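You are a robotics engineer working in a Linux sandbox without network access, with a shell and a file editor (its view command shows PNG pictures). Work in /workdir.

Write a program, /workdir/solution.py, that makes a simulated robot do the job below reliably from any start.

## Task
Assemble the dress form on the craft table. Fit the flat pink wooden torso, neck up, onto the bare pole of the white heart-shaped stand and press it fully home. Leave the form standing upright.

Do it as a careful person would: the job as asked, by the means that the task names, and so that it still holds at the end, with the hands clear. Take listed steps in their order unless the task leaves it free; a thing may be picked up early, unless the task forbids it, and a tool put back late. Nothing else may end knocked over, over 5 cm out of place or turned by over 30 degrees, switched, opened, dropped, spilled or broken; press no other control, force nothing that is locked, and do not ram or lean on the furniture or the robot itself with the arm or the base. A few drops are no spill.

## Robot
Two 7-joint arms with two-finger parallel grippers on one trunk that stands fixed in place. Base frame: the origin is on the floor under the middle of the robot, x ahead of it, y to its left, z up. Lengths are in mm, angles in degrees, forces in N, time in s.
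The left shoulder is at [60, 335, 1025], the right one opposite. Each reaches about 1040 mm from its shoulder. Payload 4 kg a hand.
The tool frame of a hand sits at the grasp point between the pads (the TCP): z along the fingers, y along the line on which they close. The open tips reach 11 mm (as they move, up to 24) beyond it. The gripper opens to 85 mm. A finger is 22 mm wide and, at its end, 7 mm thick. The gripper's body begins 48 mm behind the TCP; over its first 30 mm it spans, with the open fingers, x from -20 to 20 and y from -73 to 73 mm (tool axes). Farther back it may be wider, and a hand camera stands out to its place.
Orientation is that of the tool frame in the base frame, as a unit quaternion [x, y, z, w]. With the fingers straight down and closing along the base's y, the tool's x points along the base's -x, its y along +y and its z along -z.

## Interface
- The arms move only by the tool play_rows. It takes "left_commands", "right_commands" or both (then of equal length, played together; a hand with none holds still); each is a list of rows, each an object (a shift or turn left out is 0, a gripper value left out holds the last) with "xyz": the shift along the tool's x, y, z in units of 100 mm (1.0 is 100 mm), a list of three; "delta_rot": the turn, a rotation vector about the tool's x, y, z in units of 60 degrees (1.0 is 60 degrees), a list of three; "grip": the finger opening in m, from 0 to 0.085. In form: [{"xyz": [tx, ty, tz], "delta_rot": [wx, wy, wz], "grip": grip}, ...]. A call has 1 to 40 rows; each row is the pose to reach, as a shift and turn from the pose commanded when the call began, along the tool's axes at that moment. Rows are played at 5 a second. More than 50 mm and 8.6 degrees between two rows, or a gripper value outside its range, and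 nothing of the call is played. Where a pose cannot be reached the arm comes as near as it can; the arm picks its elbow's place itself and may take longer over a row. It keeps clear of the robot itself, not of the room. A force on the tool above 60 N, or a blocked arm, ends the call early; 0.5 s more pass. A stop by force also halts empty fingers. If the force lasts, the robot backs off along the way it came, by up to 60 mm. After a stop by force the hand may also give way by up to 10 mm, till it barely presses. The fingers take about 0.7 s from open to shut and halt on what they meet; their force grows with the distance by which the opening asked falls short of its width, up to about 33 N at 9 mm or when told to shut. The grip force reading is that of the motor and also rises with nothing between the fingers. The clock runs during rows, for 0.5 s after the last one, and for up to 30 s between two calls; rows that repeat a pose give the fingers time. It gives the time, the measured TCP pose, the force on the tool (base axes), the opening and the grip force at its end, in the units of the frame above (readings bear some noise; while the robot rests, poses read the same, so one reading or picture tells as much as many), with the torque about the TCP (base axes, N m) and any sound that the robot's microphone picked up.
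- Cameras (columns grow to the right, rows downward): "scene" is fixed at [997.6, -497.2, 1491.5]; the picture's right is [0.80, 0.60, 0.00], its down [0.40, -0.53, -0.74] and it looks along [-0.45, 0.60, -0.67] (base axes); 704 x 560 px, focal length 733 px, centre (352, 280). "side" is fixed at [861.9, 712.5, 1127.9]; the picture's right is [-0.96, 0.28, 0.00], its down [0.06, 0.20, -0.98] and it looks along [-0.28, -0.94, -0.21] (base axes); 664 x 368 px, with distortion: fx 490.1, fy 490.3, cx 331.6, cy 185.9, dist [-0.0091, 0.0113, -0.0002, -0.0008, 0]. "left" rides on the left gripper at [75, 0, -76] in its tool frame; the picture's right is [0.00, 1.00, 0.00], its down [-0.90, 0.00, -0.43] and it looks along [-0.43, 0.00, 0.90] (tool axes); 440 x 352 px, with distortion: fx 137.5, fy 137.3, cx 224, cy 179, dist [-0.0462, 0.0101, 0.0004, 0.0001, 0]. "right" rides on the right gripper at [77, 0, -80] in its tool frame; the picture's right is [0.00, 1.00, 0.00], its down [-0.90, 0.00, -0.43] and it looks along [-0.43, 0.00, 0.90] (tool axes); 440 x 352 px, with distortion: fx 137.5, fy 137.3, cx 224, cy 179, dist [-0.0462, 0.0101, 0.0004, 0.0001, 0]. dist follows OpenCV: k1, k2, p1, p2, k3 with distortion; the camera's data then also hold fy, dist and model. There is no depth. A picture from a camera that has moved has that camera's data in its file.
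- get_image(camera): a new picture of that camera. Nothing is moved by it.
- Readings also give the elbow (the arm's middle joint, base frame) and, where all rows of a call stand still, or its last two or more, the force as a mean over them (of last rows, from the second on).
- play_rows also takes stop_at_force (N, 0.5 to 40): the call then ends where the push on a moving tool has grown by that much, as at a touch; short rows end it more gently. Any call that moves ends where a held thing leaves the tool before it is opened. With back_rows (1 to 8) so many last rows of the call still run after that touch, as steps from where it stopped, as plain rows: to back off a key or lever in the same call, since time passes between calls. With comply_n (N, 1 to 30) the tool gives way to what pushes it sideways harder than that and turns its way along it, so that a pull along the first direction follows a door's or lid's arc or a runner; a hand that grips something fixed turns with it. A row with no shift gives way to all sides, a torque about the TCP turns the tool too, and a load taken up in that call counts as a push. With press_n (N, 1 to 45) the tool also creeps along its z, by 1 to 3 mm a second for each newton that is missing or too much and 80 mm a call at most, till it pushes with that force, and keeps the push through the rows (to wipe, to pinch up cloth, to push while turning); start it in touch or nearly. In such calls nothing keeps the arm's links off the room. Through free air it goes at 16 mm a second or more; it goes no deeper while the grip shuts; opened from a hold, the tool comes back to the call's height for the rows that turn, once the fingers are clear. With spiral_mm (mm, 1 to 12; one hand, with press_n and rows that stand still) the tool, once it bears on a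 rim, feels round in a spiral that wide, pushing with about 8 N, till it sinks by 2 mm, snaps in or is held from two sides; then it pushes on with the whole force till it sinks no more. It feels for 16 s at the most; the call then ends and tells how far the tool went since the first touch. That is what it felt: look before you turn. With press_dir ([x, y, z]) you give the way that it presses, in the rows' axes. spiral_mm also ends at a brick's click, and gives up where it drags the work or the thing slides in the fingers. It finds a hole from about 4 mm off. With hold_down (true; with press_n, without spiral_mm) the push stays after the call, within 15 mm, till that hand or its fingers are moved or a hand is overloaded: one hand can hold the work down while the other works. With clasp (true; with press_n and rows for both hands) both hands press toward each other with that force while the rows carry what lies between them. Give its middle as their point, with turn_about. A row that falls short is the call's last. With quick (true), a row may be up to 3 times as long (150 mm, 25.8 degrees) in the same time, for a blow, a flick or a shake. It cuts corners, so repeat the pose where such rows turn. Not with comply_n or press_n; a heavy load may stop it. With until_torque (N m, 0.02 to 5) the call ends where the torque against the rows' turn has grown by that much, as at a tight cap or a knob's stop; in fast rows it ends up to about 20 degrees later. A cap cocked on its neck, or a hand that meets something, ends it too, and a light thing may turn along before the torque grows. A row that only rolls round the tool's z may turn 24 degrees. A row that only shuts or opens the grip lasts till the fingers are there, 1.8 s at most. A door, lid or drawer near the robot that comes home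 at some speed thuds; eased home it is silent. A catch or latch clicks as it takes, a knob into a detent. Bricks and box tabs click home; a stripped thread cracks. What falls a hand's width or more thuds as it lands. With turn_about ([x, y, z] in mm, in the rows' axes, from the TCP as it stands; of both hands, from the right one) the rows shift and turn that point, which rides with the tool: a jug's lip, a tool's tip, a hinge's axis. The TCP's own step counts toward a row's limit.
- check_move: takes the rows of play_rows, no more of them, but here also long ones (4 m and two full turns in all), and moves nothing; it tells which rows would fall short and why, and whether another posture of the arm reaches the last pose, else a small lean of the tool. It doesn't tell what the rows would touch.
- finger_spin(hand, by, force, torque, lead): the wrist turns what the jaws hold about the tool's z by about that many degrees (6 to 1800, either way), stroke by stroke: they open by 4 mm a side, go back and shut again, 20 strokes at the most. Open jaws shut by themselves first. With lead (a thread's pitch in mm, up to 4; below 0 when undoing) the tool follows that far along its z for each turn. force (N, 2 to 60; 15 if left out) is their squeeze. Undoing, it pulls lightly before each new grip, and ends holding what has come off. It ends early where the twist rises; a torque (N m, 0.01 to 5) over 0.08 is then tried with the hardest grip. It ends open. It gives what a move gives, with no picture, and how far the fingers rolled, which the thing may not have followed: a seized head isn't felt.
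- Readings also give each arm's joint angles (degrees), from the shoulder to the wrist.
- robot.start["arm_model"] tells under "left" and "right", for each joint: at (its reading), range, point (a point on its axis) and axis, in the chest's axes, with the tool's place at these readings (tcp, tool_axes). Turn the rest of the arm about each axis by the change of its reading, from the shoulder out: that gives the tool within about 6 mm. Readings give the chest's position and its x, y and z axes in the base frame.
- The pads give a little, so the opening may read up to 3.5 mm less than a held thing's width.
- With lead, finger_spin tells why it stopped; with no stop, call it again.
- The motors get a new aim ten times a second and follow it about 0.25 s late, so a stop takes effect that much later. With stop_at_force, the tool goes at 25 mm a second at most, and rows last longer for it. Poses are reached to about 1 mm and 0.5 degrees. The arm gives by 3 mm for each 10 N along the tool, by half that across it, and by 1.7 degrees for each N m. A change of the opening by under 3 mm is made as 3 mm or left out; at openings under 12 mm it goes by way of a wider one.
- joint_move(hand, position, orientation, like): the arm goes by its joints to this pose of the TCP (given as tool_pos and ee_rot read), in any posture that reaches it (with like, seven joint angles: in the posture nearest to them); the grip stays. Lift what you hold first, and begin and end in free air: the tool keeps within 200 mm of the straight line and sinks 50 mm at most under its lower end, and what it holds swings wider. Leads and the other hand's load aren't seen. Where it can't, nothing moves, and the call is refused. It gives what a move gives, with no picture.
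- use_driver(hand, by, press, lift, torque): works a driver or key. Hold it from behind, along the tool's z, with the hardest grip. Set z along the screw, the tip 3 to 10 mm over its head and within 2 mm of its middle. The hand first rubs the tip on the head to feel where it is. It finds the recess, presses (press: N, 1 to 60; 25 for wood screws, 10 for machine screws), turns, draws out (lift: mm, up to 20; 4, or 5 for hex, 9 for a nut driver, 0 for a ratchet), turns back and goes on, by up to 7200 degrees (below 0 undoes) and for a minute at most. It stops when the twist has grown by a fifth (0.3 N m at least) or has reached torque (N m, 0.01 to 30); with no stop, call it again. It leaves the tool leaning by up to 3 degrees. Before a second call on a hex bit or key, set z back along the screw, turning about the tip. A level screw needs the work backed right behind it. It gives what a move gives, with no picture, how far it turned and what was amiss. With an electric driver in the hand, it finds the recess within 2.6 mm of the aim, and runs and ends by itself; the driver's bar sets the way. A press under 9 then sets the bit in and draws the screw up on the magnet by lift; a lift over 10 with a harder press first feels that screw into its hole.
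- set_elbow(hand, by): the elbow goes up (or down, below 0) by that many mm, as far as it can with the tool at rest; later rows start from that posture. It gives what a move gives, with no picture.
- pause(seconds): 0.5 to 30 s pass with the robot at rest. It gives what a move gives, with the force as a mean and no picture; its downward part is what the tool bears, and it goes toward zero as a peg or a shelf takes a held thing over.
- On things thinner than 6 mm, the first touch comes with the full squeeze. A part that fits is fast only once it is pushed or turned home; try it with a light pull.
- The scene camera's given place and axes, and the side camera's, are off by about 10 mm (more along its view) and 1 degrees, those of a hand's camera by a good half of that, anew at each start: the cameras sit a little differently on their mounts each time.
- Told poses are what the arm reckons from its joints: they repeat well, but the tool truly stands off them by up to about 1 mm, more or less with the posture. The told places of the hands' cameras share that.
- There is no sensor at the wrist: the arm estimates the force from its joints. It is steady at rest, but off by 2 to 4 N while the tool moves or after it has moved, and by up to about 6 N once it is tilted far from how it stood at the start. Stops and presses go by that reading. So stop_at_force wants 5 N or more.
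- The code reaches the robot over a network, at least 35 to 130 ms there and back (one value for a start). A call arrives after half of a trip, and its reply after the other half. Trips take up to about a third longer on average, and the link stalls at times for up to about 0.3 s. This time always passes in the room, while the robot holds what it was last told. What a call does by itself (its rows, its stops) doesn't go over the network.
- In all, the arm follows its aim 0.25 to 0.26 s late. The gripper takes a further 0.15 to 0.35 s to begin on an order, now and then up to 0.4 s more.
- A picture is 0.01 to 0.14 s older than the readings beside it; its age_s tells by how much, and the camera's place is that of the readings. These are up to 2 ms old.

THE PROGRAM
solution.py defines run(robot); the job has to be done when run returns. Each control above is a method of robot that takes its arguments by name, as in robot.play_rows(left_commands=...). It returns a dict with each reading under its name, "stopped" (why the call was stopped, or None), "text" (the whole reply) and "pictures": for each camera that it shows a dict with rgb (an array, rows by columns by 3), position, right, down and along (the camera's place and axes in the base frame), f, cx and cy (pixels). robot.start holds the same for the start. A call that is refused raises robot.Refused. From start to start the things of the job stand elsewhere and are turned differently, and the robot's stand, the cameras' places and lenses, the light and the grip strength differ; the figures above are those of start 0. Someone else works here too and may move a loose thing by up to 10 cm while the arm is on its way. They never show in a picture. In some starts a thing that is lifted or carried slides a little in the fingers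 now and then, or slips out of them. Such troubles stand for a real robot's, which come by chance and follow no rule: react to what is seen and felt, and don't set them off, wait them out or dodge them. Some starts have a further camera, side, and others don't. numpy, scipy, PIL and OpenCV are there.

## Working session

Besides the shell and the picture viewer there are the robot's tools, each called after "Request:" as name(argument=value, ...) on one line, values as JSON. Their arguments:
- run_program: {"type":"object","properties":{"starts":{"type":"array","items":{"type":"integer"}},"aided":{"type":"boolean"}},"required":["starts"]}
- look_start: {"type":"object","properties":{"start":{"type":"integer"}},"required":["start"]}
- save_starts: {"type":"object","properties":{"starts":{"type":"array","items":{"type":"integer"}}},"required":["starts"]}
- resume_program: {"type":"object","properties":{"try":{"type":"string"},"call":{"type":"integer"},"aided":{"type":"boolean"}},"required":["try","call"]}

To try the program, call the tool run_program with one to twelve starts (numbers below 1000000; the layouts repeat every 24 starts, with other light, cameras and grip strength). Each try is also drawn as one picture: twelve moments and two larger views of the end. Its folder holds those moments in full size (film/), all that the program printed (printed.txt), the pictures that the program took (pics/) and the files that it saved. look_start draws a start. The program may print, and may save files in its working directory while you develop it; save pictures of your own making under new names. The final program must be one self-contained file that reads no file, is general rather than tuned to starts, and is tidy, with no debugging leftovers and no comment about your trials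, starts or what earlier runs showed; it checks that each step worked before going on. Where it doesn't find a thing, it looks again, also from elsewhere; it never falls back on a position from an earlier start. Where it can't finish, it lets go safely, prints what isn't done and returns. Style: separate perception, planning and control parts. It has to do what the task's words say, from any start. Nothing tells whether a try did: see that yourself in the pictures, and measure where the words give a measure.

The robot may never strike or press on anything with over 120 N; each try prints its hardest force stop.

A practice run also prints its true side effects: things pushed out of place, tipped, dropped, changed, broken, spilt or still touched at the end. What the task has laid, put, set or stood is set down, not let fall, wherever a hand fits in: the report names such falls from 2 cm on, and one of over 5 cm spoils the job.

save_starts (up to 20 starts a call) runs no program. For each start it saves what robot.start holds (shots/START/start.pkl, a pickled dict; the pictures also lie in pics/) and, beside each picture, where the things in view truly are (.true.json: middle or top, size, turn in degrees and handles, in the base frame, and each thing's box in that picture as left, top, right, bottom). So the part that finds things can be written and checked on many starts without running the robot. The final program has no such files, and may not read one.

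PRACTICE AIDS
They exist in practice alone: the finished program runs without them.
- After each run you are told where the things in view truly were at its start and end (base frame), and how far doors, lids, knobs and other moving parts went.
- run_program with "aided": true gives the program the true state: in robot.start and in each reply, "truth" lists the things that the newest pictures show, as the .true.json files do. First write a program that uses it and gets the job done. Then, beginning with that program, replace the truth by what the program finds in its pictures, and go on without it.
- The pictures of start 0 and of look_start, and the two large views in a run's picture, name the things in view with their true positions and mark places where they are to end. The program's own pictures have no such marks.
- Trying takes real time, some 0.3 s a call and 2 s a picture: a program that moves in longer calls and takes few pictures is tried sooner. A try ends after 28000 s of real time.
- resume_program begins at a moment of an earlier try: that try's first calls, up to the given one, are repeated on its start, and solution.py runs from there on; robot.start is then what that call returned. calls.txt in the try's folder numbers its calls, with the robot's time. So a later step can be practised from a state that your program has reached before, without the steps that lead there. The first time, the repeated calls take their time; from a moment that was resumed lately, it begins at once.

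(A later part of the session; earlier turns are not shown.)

Request:
run_program(starts=[480,481,482,483,484,485,486,487,488,489,490,491])

```text
start 480: the program ran to its end; ended at 93 s after 68 calls; force stops 0; side effects: none; picture: runs/044_start480/film.png
truly, at the start (base frame, mm): heart-shaped stand middle [904.0, -16.0, 812.0], turned -126.0 degrees
truly, at the end (base frame, mm): heart-shaped stand middle [904.0, -16.0, 812.0], turned -126.0 degrees; pink torso middle [906.0, -18.0, 909.0], turned -139.0 degrees; white paper rose middle [1006.0, -81.0, 772.0], turned 135.0 degrees; white paper rose middle [1005.0, -128.0, 772.0], turned -127.0 degrees; green rose tray middle [1030.0, -105.0, 767.0], turned -90.0 degrees; white paper rose middle [1055.0, -80.0, 772.0], turned -171.0 degrees; white paper rose middle [1054.0, -129.0, 772.0], turned -9.0 degrees; pink paper rose middle [1130.0, -80.0, 772.0], turned 18.0 degrees; pearl-trimmed dress form middle [1183.0, 161.0, 872.0], turned -102.0 degrees; small craft tongs middle [1082.0, -180.0, 766.0], turned 0.0 degrees; pink paper rose middle [1130.0, -130.0, 772.0], turned -136.0 degrees; pink rose tray middle [1155.0, -105.0, 767.0], turned -90.0 degrees; pink paper rose middle [1179.0, -81.0, 772.0], turned -88.0 degrees; peach-rose dress form middle [1161.0, 249.0, 779.0], turned -83.0 degrees; glue gun switch middle [1144.0, -280.0, 859.0], slid to -0.0 (shut 0.0, open 7.0); glue gun middle [1102.0, -280.0, 809.0], turned -180.0 degrees
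truly, parts that move: glue gun switch slides from 0 (shut) to 7 (open) mm: -0 at the start, -0 to -0 on the way, -0 at the end; glue gun trigger turns from 0 (shut) to 20 (open) degrees: -0 at the start, -0 to -0 on the way, -0 at the end
The dress form is assembled.

start 481: the program ran to its end; ended at 90 s after 62 calls; force stops 0; side effects: none; picture: runs/044_start481/film.png
truly, at the start (base frame, mm): heart-shaped stand middle [845.0, -83.0, 812.0], turned 59.0 degrees
truly, at the end (base frame, mm): heart-shaped stand middle [844.0, -84.0, 812.0], turned 59.0 degrees; pink torso middle [842.0, -83.0, 909.0], turned -142.0 degrees; white paper rose middle [1056.0, -31.0, 772.0], turned 135.0 degrees; white paper rose middle [1055.0, -78.0, 772.0], turned -127.0 degrees; green rose tray middle [1080.0, -55.0, 767.0], turned -90.0 degrees; white paper rose middle [1105.0, -30.0, 772.0], turned -171.0 degrees; white paper rose middle [1104.0, -79.0, 772.0], turned -9.0 degrees; small craft tongs middle [1132.0, -130.0, 766.0], turned 0.0 degrees; pink paper rose middle [1180.0, -30.0, 772.0], turned 18.0 degrees; pink paper rose middle [1180.0, -80.0, 772.0], turned -136.0 degrees
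truly, parts that move: glue stick in the gun slides from 0 (shut) to 52 (open) mm: 0 at the start, 0 to 0 on the way, 0 at the end; glue gun trigger turns from 0 (shut) to 20 (open) degrees: -0 at the start, -0 to -0 on the way, -0 at the end; glue gun switch slides from 0 (shut) to 7 (open) mm: -0 at the start, -0 to -0 on the way, -0 at the end
The dress form is assembled.

start 482: the program ran to its end; ended at 102 s after 73 calls; force stops 0; side effects: none; picture: runs/044_start482/film.png
truly, at the start (base frame, mm): heart-shaped stand middle [822.0, -244.0, 812.0], turned -95.0 degrees
truly, at the end (base frame, mm): heart-shaped stand middle [736.0, -196.0, 812.0], turned -112.0 degrees; pink torso middle [738.0, -197.0, 909.0], turned -149.0 degrees; white paper rose middle [1006.0, -81.0, 772.0], turned 135.0 degrees; white paper rose middle [1005.0, -129.0, 772.0], turned -127.0 degrees; green rose tray middle [1030.0, -105.0, 767.0], turned -90.0 degrees; white paper rose middle [1054.0, -129.0, 772.0], turned -9.0 degrees; white paper rose middle [1055.0, -81.0, 772.0], turned -171.0 degrees; small craft tongs middle [1082.0, -180.0, 766.0], turned 0.0 degrees
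truly, parts that move: glue stick in the gun slides from 0 (shut) to 52 (open) mm: 0 at the start, 0 to 0 on the way, 0 at the end; glue gun switch slides from 0 (shut) to 7 (open) mm: -0 at the start, -0 to -0 on the way, -0 at the end; heat tool switch slides from 0 (shut) to 7 (open) mm: 0 at the start, 0 to 0 on the way, 0 at the end; glue gun trigger turns from 0 (shut) to 20 (open) degrees: -0 at the start, -0 to -0 on the way, -0 at the end
Setback: the stand is not where it was
The dress form is assembled.

start 483: the program ran to its end; ended at 88 s after 62 calls; force stops 0; side effects: none; picture: runs/044_start483/film.png
truly, at the start (base frame, mm): heart-shaped stand middle [833.0, -148.0, 812.0], turned -3.0 degrees
truly, at the end (base frame, mm): heart-shaped stand middle [830.0, -150.0, 812.0], turned -3.0 degrees; pink torso middle [830.0, -148.0, 909.0], turned -146.0 degrees; white paper rose middle [1056.0, -131.0, 772.0], turned 135.0 degrees; white paper rose middle [1055.0, -179.0, 772.0], turned -127.0 degrees; green rose tray middle [1080.0, -155.0, 767.0], turned -90.0 degrees; white paper rose middle [1105.0, -131.0, 772.0], turned -171.0 degrees; white paper rose middle [1104.0, -179.0, 772.0], turned -9.0 degrees; small craft tongs middle [1132.0, -230.0, 766.0], turned 0.0 degrees; pink paper rose middle [1180.0, -130.0, 772.0], turned 18.0 degrees; pink paper rose middle [1180.0, -180.0, 772.0], turned -136.0 degrees
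truly, parts that move: glue gun trigger turns from 0 (shut) to 20 (open) degrees: -0 at the start, -0 to -0 on the way, -0 at the end; glue stick in the gun slides from 0 (shut) to 52 (open) mm: 0 at the start, 0 to 0 on the way, 0 at the end; glue gun switch slides from 0 (shut) to 7 (open) mm: -0 at the start, -0 to -0 on the way, -0 at the end
The dress form is assembled.

start 484: the program ran to its end; ended at 86 s after 62 calls; force stops 0; side effects: none; picture: runs/044_start484/film.png
truly, at the start (base frame, mm): heart-shaped stand middle [934.0, -27.0, 812.0], turned -124.0 degrees
truly, at the end (base frame, mm): heart-shaped stand middle [933.0, -28.0, 812.0], turned -124.0 degrees; pink torso middle [935.0, -29.0, 909.0], turned -140.0 degrees; white paper rose middle [1056.0, -81.0, 772.0], turned 135.0 degrees; white paper rose middle [1055.0, -129.0, 772.0], turned -127.0 degrees; green rose tray middle [1080.0, -105.0, 767.0], turned -90.0 degrees; white paper rose middle [1105.0, -81.0, 772.0], turned -171.0 degrees; white paper rose middle [1104.0, -129.0, 772.0], turned -9.0 degrees; pink paper rose middle [1180.0, -80.0, 772.0], turned 18.0 degrees; small craft tongs middle [1132.0, -180.0, 766.0], turned 0.0 degrees; pearl-trimmed dress form middle [1233.0, 161.0, 872.0], turned -102.0 degrees; pink paper rose middle [1180.0, -130.0, 772.0], turned -136.0 degrees; pink rose tray middle [1205.0, -105.0, 767.0], turned -90.0 degrees; pink paper rose middle [1229.0, -81.0, 772.0], turned -88.0 degrees; peach-rose dress form middle [1211.0, 249.0, 779.0], turned -83.0 degrees; glue gun switch middle [1194.0, -280.0, 859.0], slid to -0.0 (shut 0.0, open 7.0); glue gun middle [1152.0, -280.0, 809.0], turned 180.0 degrees
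truly, parts that move: glue gun switch slides from 0 (shut) to 7 (open) mm: -0 at the start, -0 to -0 on the way, -0 at the end; glue gun trigger turns from 0 (shut) to 20 (open) degrees: -0 at the start, -0 to -0 on the way, -0 at the end
The dress form is assembled.

start 485: the program ran to its end; ended at 156 s after 137 calls; force stops 0; side effects: none; picture: runs/044_start485/film.png
truly, at the start (base frame, mm): heart-shaped stand middle [836.0, 4.0, 812.0], turned -118.0 degrees
truly, at the end (base frame, mm): heart-shaped stand middle [836.0, 4.0, 812.0], turned -118.0 degrees; pink torso middle [838.0, 3.0, 909.0], turned -136.0 degrees; white paper rose middle [956.0, -131.0, 772.0], turned 135.0 degrees; white paper rose middle [955.0, -178.0, 772.0], turned -127.0 degrees; white paper rose middle [1005.0, -130.0, 772.0], turned -171.0 degrees; green rose tray middle [980.0, -155.0, 767.0], turned -90.0 degrees; white paper rose middle [1004.0, -179.0, 772.0], turned -9.0 degrees; pearl-trimmed dress form middle [1133.0, 111.0, 872.0], turned -102.0 degrees; peach-rose dress form middle [1111.0, 199.0, 779.0], turned -83.0 degrees; small craft tongs middle [1032.0, -230.0, 766.0], turned 0.0 degrees; pink paper rose middle [1080.0, -130.0, 772.0], turned 18.0 degrees; kraft paper sheet middle [1146.0, 190.0, 761.0], its own corners [[935.0, 427.0, 760.0], [935.0, -62.0, 760.0], [1356.0, -61.0, 760.0], [1357.0, 426.0, 760.0]], 100% lying open; pink paper rose middle [1080.0, -180.0, 772.0], turned -136.0 degrees; pink rose tray middle [1105.0, -155.0, 767.0], turned -90.0 degrees; pink paper rose middle [1129.0, -131.0, 772.0], turned -88.0 degrees
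truly, parts that move: glue gun trigger turns from 0 (shut) to 20 (open) degrees: -0 at the start, -0 to -0 on the way, -0 at the end; glue gun switch slides from 0 (shut) to 7 (open) mm: -0 at the start, -0 to -0 on the way, -0 at the end
Setback: the torso slipped out of the fingers
Setback: the torso slipped out of the fingers
Setback: the torso slipped out of the fingers
The dress form is assembled.

start 486: the program ran to its end; ended at 94 s after 77 calls; force stops 0; side effects: none; picture: runs/044_start486/film.png
truly, at the start (base frame, mm): heart-shaped stand middle [814.0, -28.0, 812.0], turned 94.0 degrees
truly, at the end (base frame, mm): heart-shaped stand middle [814.0, -30.0, 812.0], turned 93.0 degrees; pink torso middle [811.0, -30.0, 909.0], turned -138.0 degrees; white paper rose middle [1006.0, -81.0, 772.0], turned 135.0 degrees; white paper rose middle [1005.0, -129.0, 772.0], turned -127.0 degrees; green rose tray middle [1030.0, -105.0, 767.0], turned -90.0 degrees; white paper rose middle [1055.0, -81.0, 772.0], turned -171.0 degrees; white paper rose middle [1054.0, -129.0, 772.0], turned -9.0 degrees; small craft tongs middle [1082.0, -180.0, 766.0], turned 0.0 degrees; pink paper rose middle [1130.0, -80.0, 772.0], turned 18.0 degrees
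truly, parts that move: glue gun trigger turns from 0 (shut) to 20 (open) degrees: -0 at the start, -0 to -0 on the way, -0 at the end
The dress form is assembled.

start 487: the program ran to its end; ended at 118 s after 94 calls; force stops 0; side effects: none; picture: runs/044_start487/film.png
truly, at the start (base frame, mm): heart-shaped stand middle [918.0, -176.0, 812.0], turned -139.0 degrees
truly, at the end (base frame, mm): heart-shaped stand middle [837.0, -176.0, 812.0], turned -139.0 degrees; pink torso middle [838.0, -177.0, 909.0], turned -138.0 degrees; white paper rose middle [1006.0, -131.0, 772.0], turned 135.0 degrees; white paper rose middle [1005.0, -179.0, 772.0], turned -127.0 degrees; green rose tray middle [1030.0, -155.0, 767.0], turned -90.0 degrees; white paper rose middle [1055.0, -131.0, 772.0], turned -171.0 degrees; white paper rose middle [1054.0, -179.0, 772.0], turned -9.0 degrees; small craft tongs middle [1082.0, -230.0, 766.0], turned 0.0 degrees; pink paper rose middle [1130.0, -130.0, 772.0], turned 18.0 degrees; pink paper rose middle [1130.0, -180.0, 772.0], turned -136.0 degrees; pink rose tray middle [1155.0, -155.0, 767.0], turned -90.0 degrees; silicone mat middle [1095.0, -330.0, 761.0], turned -90.0 degrees; glue gun middle [1102.0, -330.0, 809.0], turned 180.0 degrees; pink paper rose middle [1179.0, -131.0, 772.0], turned -88.0 degrees; glue gun trigger middle [1122.0, -330.0, 795.0], turned to -0.0 degrees (shut 0.0, open 20.0)
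truly, parts that move: glue stick in the gun slides from 0 (shut) to 52 (open) mm: 0 at the start, 0 to 0 on the way, 0 at the end; glue gun switch slides from 0 (shut) to 7 (open) mm: -0 at the start, -0 to -0 on the way, -0 at the end; glue gun trigger turns from 0 (shut) to 20 (open) degrees: -0 at the start, -0 to -0 on the way, -0 at the end
Setback: the stand is not where it was
The dress form is assembled.

start 488: the program ran to its end; ended at 101 s after 77 calls; force stops 0; side effects: none; picture: runs/044_start488/film.png
truly, at the start (base frame, mm): heart-shaped stand middle [721.0, -13.0, 812.0], turned -60.0 degrees
truly, at the end (base frame, mm): heart-shaped stand middle [788.0, -57.0, 812.0], turned -66.0 degrees; pink torso middle [790.0, -57.0, 909.0], turned -139.0 degrees; white paper rose middle [1006.0, -81.0, 772.0], turned 135.0 degrees; white paper rose middle [1005.0, -129.0, 772.0], turned -127.0 degrees; green rose tray middle [1030.0, -105.0, 767.0], turned -90.0 degrees; white paper rose middle [1055.0, -81.0, 772.0], turned -171.0 degrees; white paper rose middle [1054.0, -129.0, 772.0], turned -9.0 degrees; small craft tongs middle [1082.0, -180.0, 766.0], turned 0.0 degrees; pink paper rose middle [1130.0, -80.0, 772.0], turned 18.0 degrees
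truly, parts that move: glue gun switch slides from 0 (shut) to 7 (open) mm: -0 at the start, -0 to -0 on the way, -0 at the end; glue gun trigger turns from 0 (shut) to 20 (open) degrees: -0 at the start, -0 to -0 on the way, -0 at the end
Setback: the stand is not where it was
The dress form is assembled.

start 489: the program ran to its end; ended at 80 s after 62 calls; force stops 0; side effects: none; picture: runs/044_start489/film.png
truly, at the start (base frame, mm): heart-shaped stand middle [866.0, -303.0, 812.0], turned 157.0 degrees
truly, at the end (base frame, mm): heart-shaped stand middle [865.0, -303.0, 812.0], turned 157.0 degrees; pink torso middle [864.0, -305.0, 909.0], turned -148.0 degrees; white paper rose middle [1005.0, -128.0, 772.0], turned -127.0 degrees; white paper rose middle [1006.0, -81.0, 772.0], turned 135.0 degrees; green rose tray middle [1030.0, -105.0, 767.0], turned -90.0 degrees; white paper rose middle [1054.0, -129.0, 772.0], turned -9.0 degrees; small craft tongs middle [1082.0, -180.0, 766.0], turned 0.0 degrees; white paper rose middle [1055.0, -80.0, 772.0], turned -171.0 degrees; silicone mat middle [1095.0, -280.0, 761.0], turned -90.0 degrees; glue gun middle [1102.0, -280.0, 809.0], turned -180.0 degrees; glue gun trigger middle [1123.0, -280.0, 795.0], turned to -0.0 degrees (shut 0.0, open 20.0); glue gun switch middle [1144.0, -280.0, 859.0], slid to -0.0 (shut 0.0, open 7.0); pink paper rose middle [1130.0, -130.0, 772.0], turned -136.0 degrees; pink paper rose middle [1130.0, -80.0, 772.0], turned 18.0 degrees; pink rose tray middle [1155.0, -105.0, 767.0], turned -90.0 degrees; glue stick in the gun middle [1180.0, -280.0, 851.0], slid to 0.0 (shut 0.0, open 52.0)
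truly, parts that move: glue gun switch slides from 0 (shut) to 7 (open) mm: -0 at the start, -0 to -0 on the way, -0 at the end; glue gun trigger turns from 0 (shut) to 20 (open) degrees: -0 at the start, -0 to -0 on the way, -0 at the end; glue stick in the gun slides from 0 (shut) to 52 (open) mm: 0 at the start, 0 to 0 on the way, 0 at the end
The dress form is assembled.

start 490: the program ran to its end; ended at 104 s after 80 calls; force stops 0; side effects: none; picture: runs/044_start490/film.png
truly, at the start (base frame, mm): heart-shaped stand middle [832.0, -318.0, 812.0], turned -21.0 degrees
truly, at the end (base frame, mm): heart-shaped stand middle [832.0, -319.0, 812.0], turned -21.0 degrees; pink torso middle [832.0, -317.0, 909.0], turned -149.0 degrees; white paper rose middle [955.0, -179.0, 772.0], turned -127.0 degrees; white paper rose middle [956.0, -131.0, 772.0], turned 135.0 degrees; green rose tray middle [980.0, -155.0, 767.0], turned -90.0 degrees; white paper rose middle [1004.0, -179.0, 772.0], turned -9.0 degrees; white paper rose middle [1005.0, -130.0, 772.0], turned -171.0 degrees; small craft tongs middle [1032.0, -230.0, 766.0], turned 0.0 degrees; silicone mat middle [1045.0, -330.0, 761.0], turned -90.0 degrees; glue gun middle [1052.0, -330.0, 809.0], turned 180.0 degrees; glue gun trigger middle [1072.0, -330.0, 795.0], turned to -0.0 degrees (shut 0.0, open 20.0); pink paper rose middle [1080.0, -180.0, 772.0], turned -136.0 degrees; glue gun switch middle [1094.0, -330.0, 859.0], slid to -0.0 (shut 0.0, open 7.0); pink paper rose middle [1080.0, -130.0, 772.0], turned 18.0 degrees; pink rose tray middle [1105.0, -155.0, 767.0], turned -90.0 degrees; glue stick in the gun middle [1130.0, -330.0, 851.0], slid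 to 0.0 (shut 0.0, open 52.0)
truly, parts that move: glue gun switch slides from 0 (shut) to 7 (open) mm: -0 at the start, -0 to -0 on the way, -0 at the end; glue gun trigger turns from 0 (shut) to 20 (open) degrees: -0 at the start, -0 to -0 on the way, -0 at the end; glue stick in the gun slides from 0 (shut) to 52 (open) mm: 0 at the start, 0 to 0 on the way, 0 at the end; heat tool switch slides from 0 (shut) to 7 (open) mm: 0 at the start, 0 to 0 on the way, 0 at the end
Setback: the torso slipped out of the fingers
The dress form is assembled.

start 491: the program ran to its end; ended at 118 s after 103 calls; force stops 0; side effects: none; picture: runs/044_start491/film.png
truly, at the start (base frame, mm): heart-shaped stand middle [833.0, -75.0, 812.0], turned 27.0 degrees
truly, at the end (base frame, mm): heart-shaped stand middle [816.0, -25.0, 812.0], turned 21.0 degrees; pink torso middle [815.0, -22.0, 909.0], turned -138.0 degrees; white paper rose middle [1056.0, -81.0, 772.0], turned 135.0 degrees; white paper rose middle [1055.0, -129.0, 772.0], turned -127.0 degrees; green rose tray middle [1080.0, -105.0, 767.0], turned -90.0 degrees; white paper rose middle [1105.0, -81.0, 772.0], turned -171.0 degrees; white paper rose middle [1104.0, -129.0, 772.0], turned -9.0 degrees
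truly, parts that move: glue gun trigger turns from 0 (shut) to 20 (open) degrees: -0 at the start, -0 to -0 on the way, -0 at the end; glue gun switch slides from 0 (shut) to 7 (open) mm: -0 at the start, -0 to -0 on the way, -0 at the end
Setback: the stand is not where it was
The dress form is assembled.
```

View /workdir/runs/043_start252/film.png

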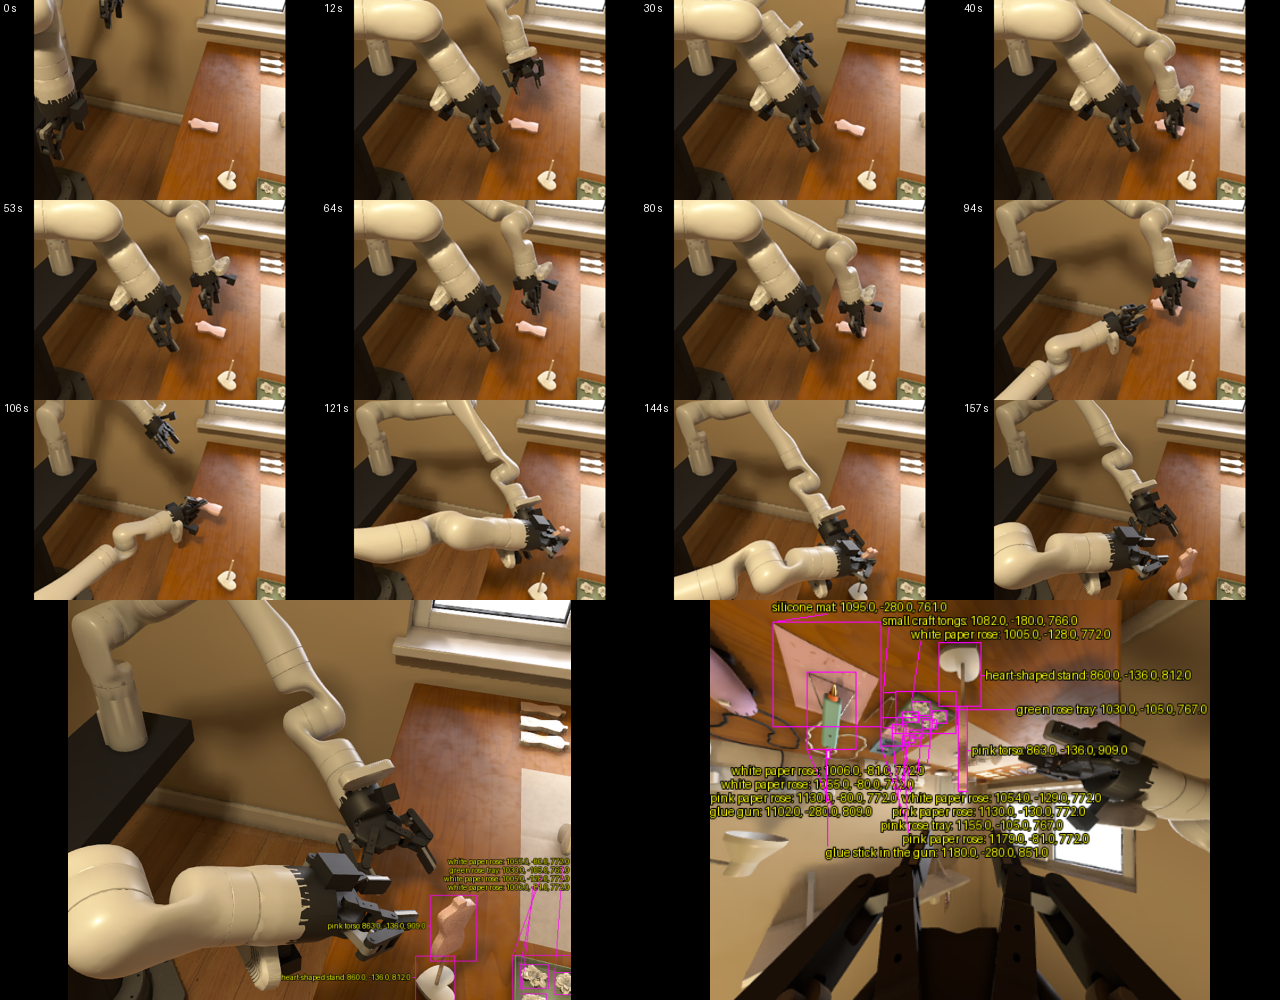

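```bash
cd /workdir && cmp solution.py solution_v7.py && echo same && python3 -m py_compile solution.py && echo compiles && wc -l solution.py && grep -nE "open\(|pickle|np\.load|imread|imwrite|truth" solution.py | head
```

```text
same
compiles
1611 solution.py
```

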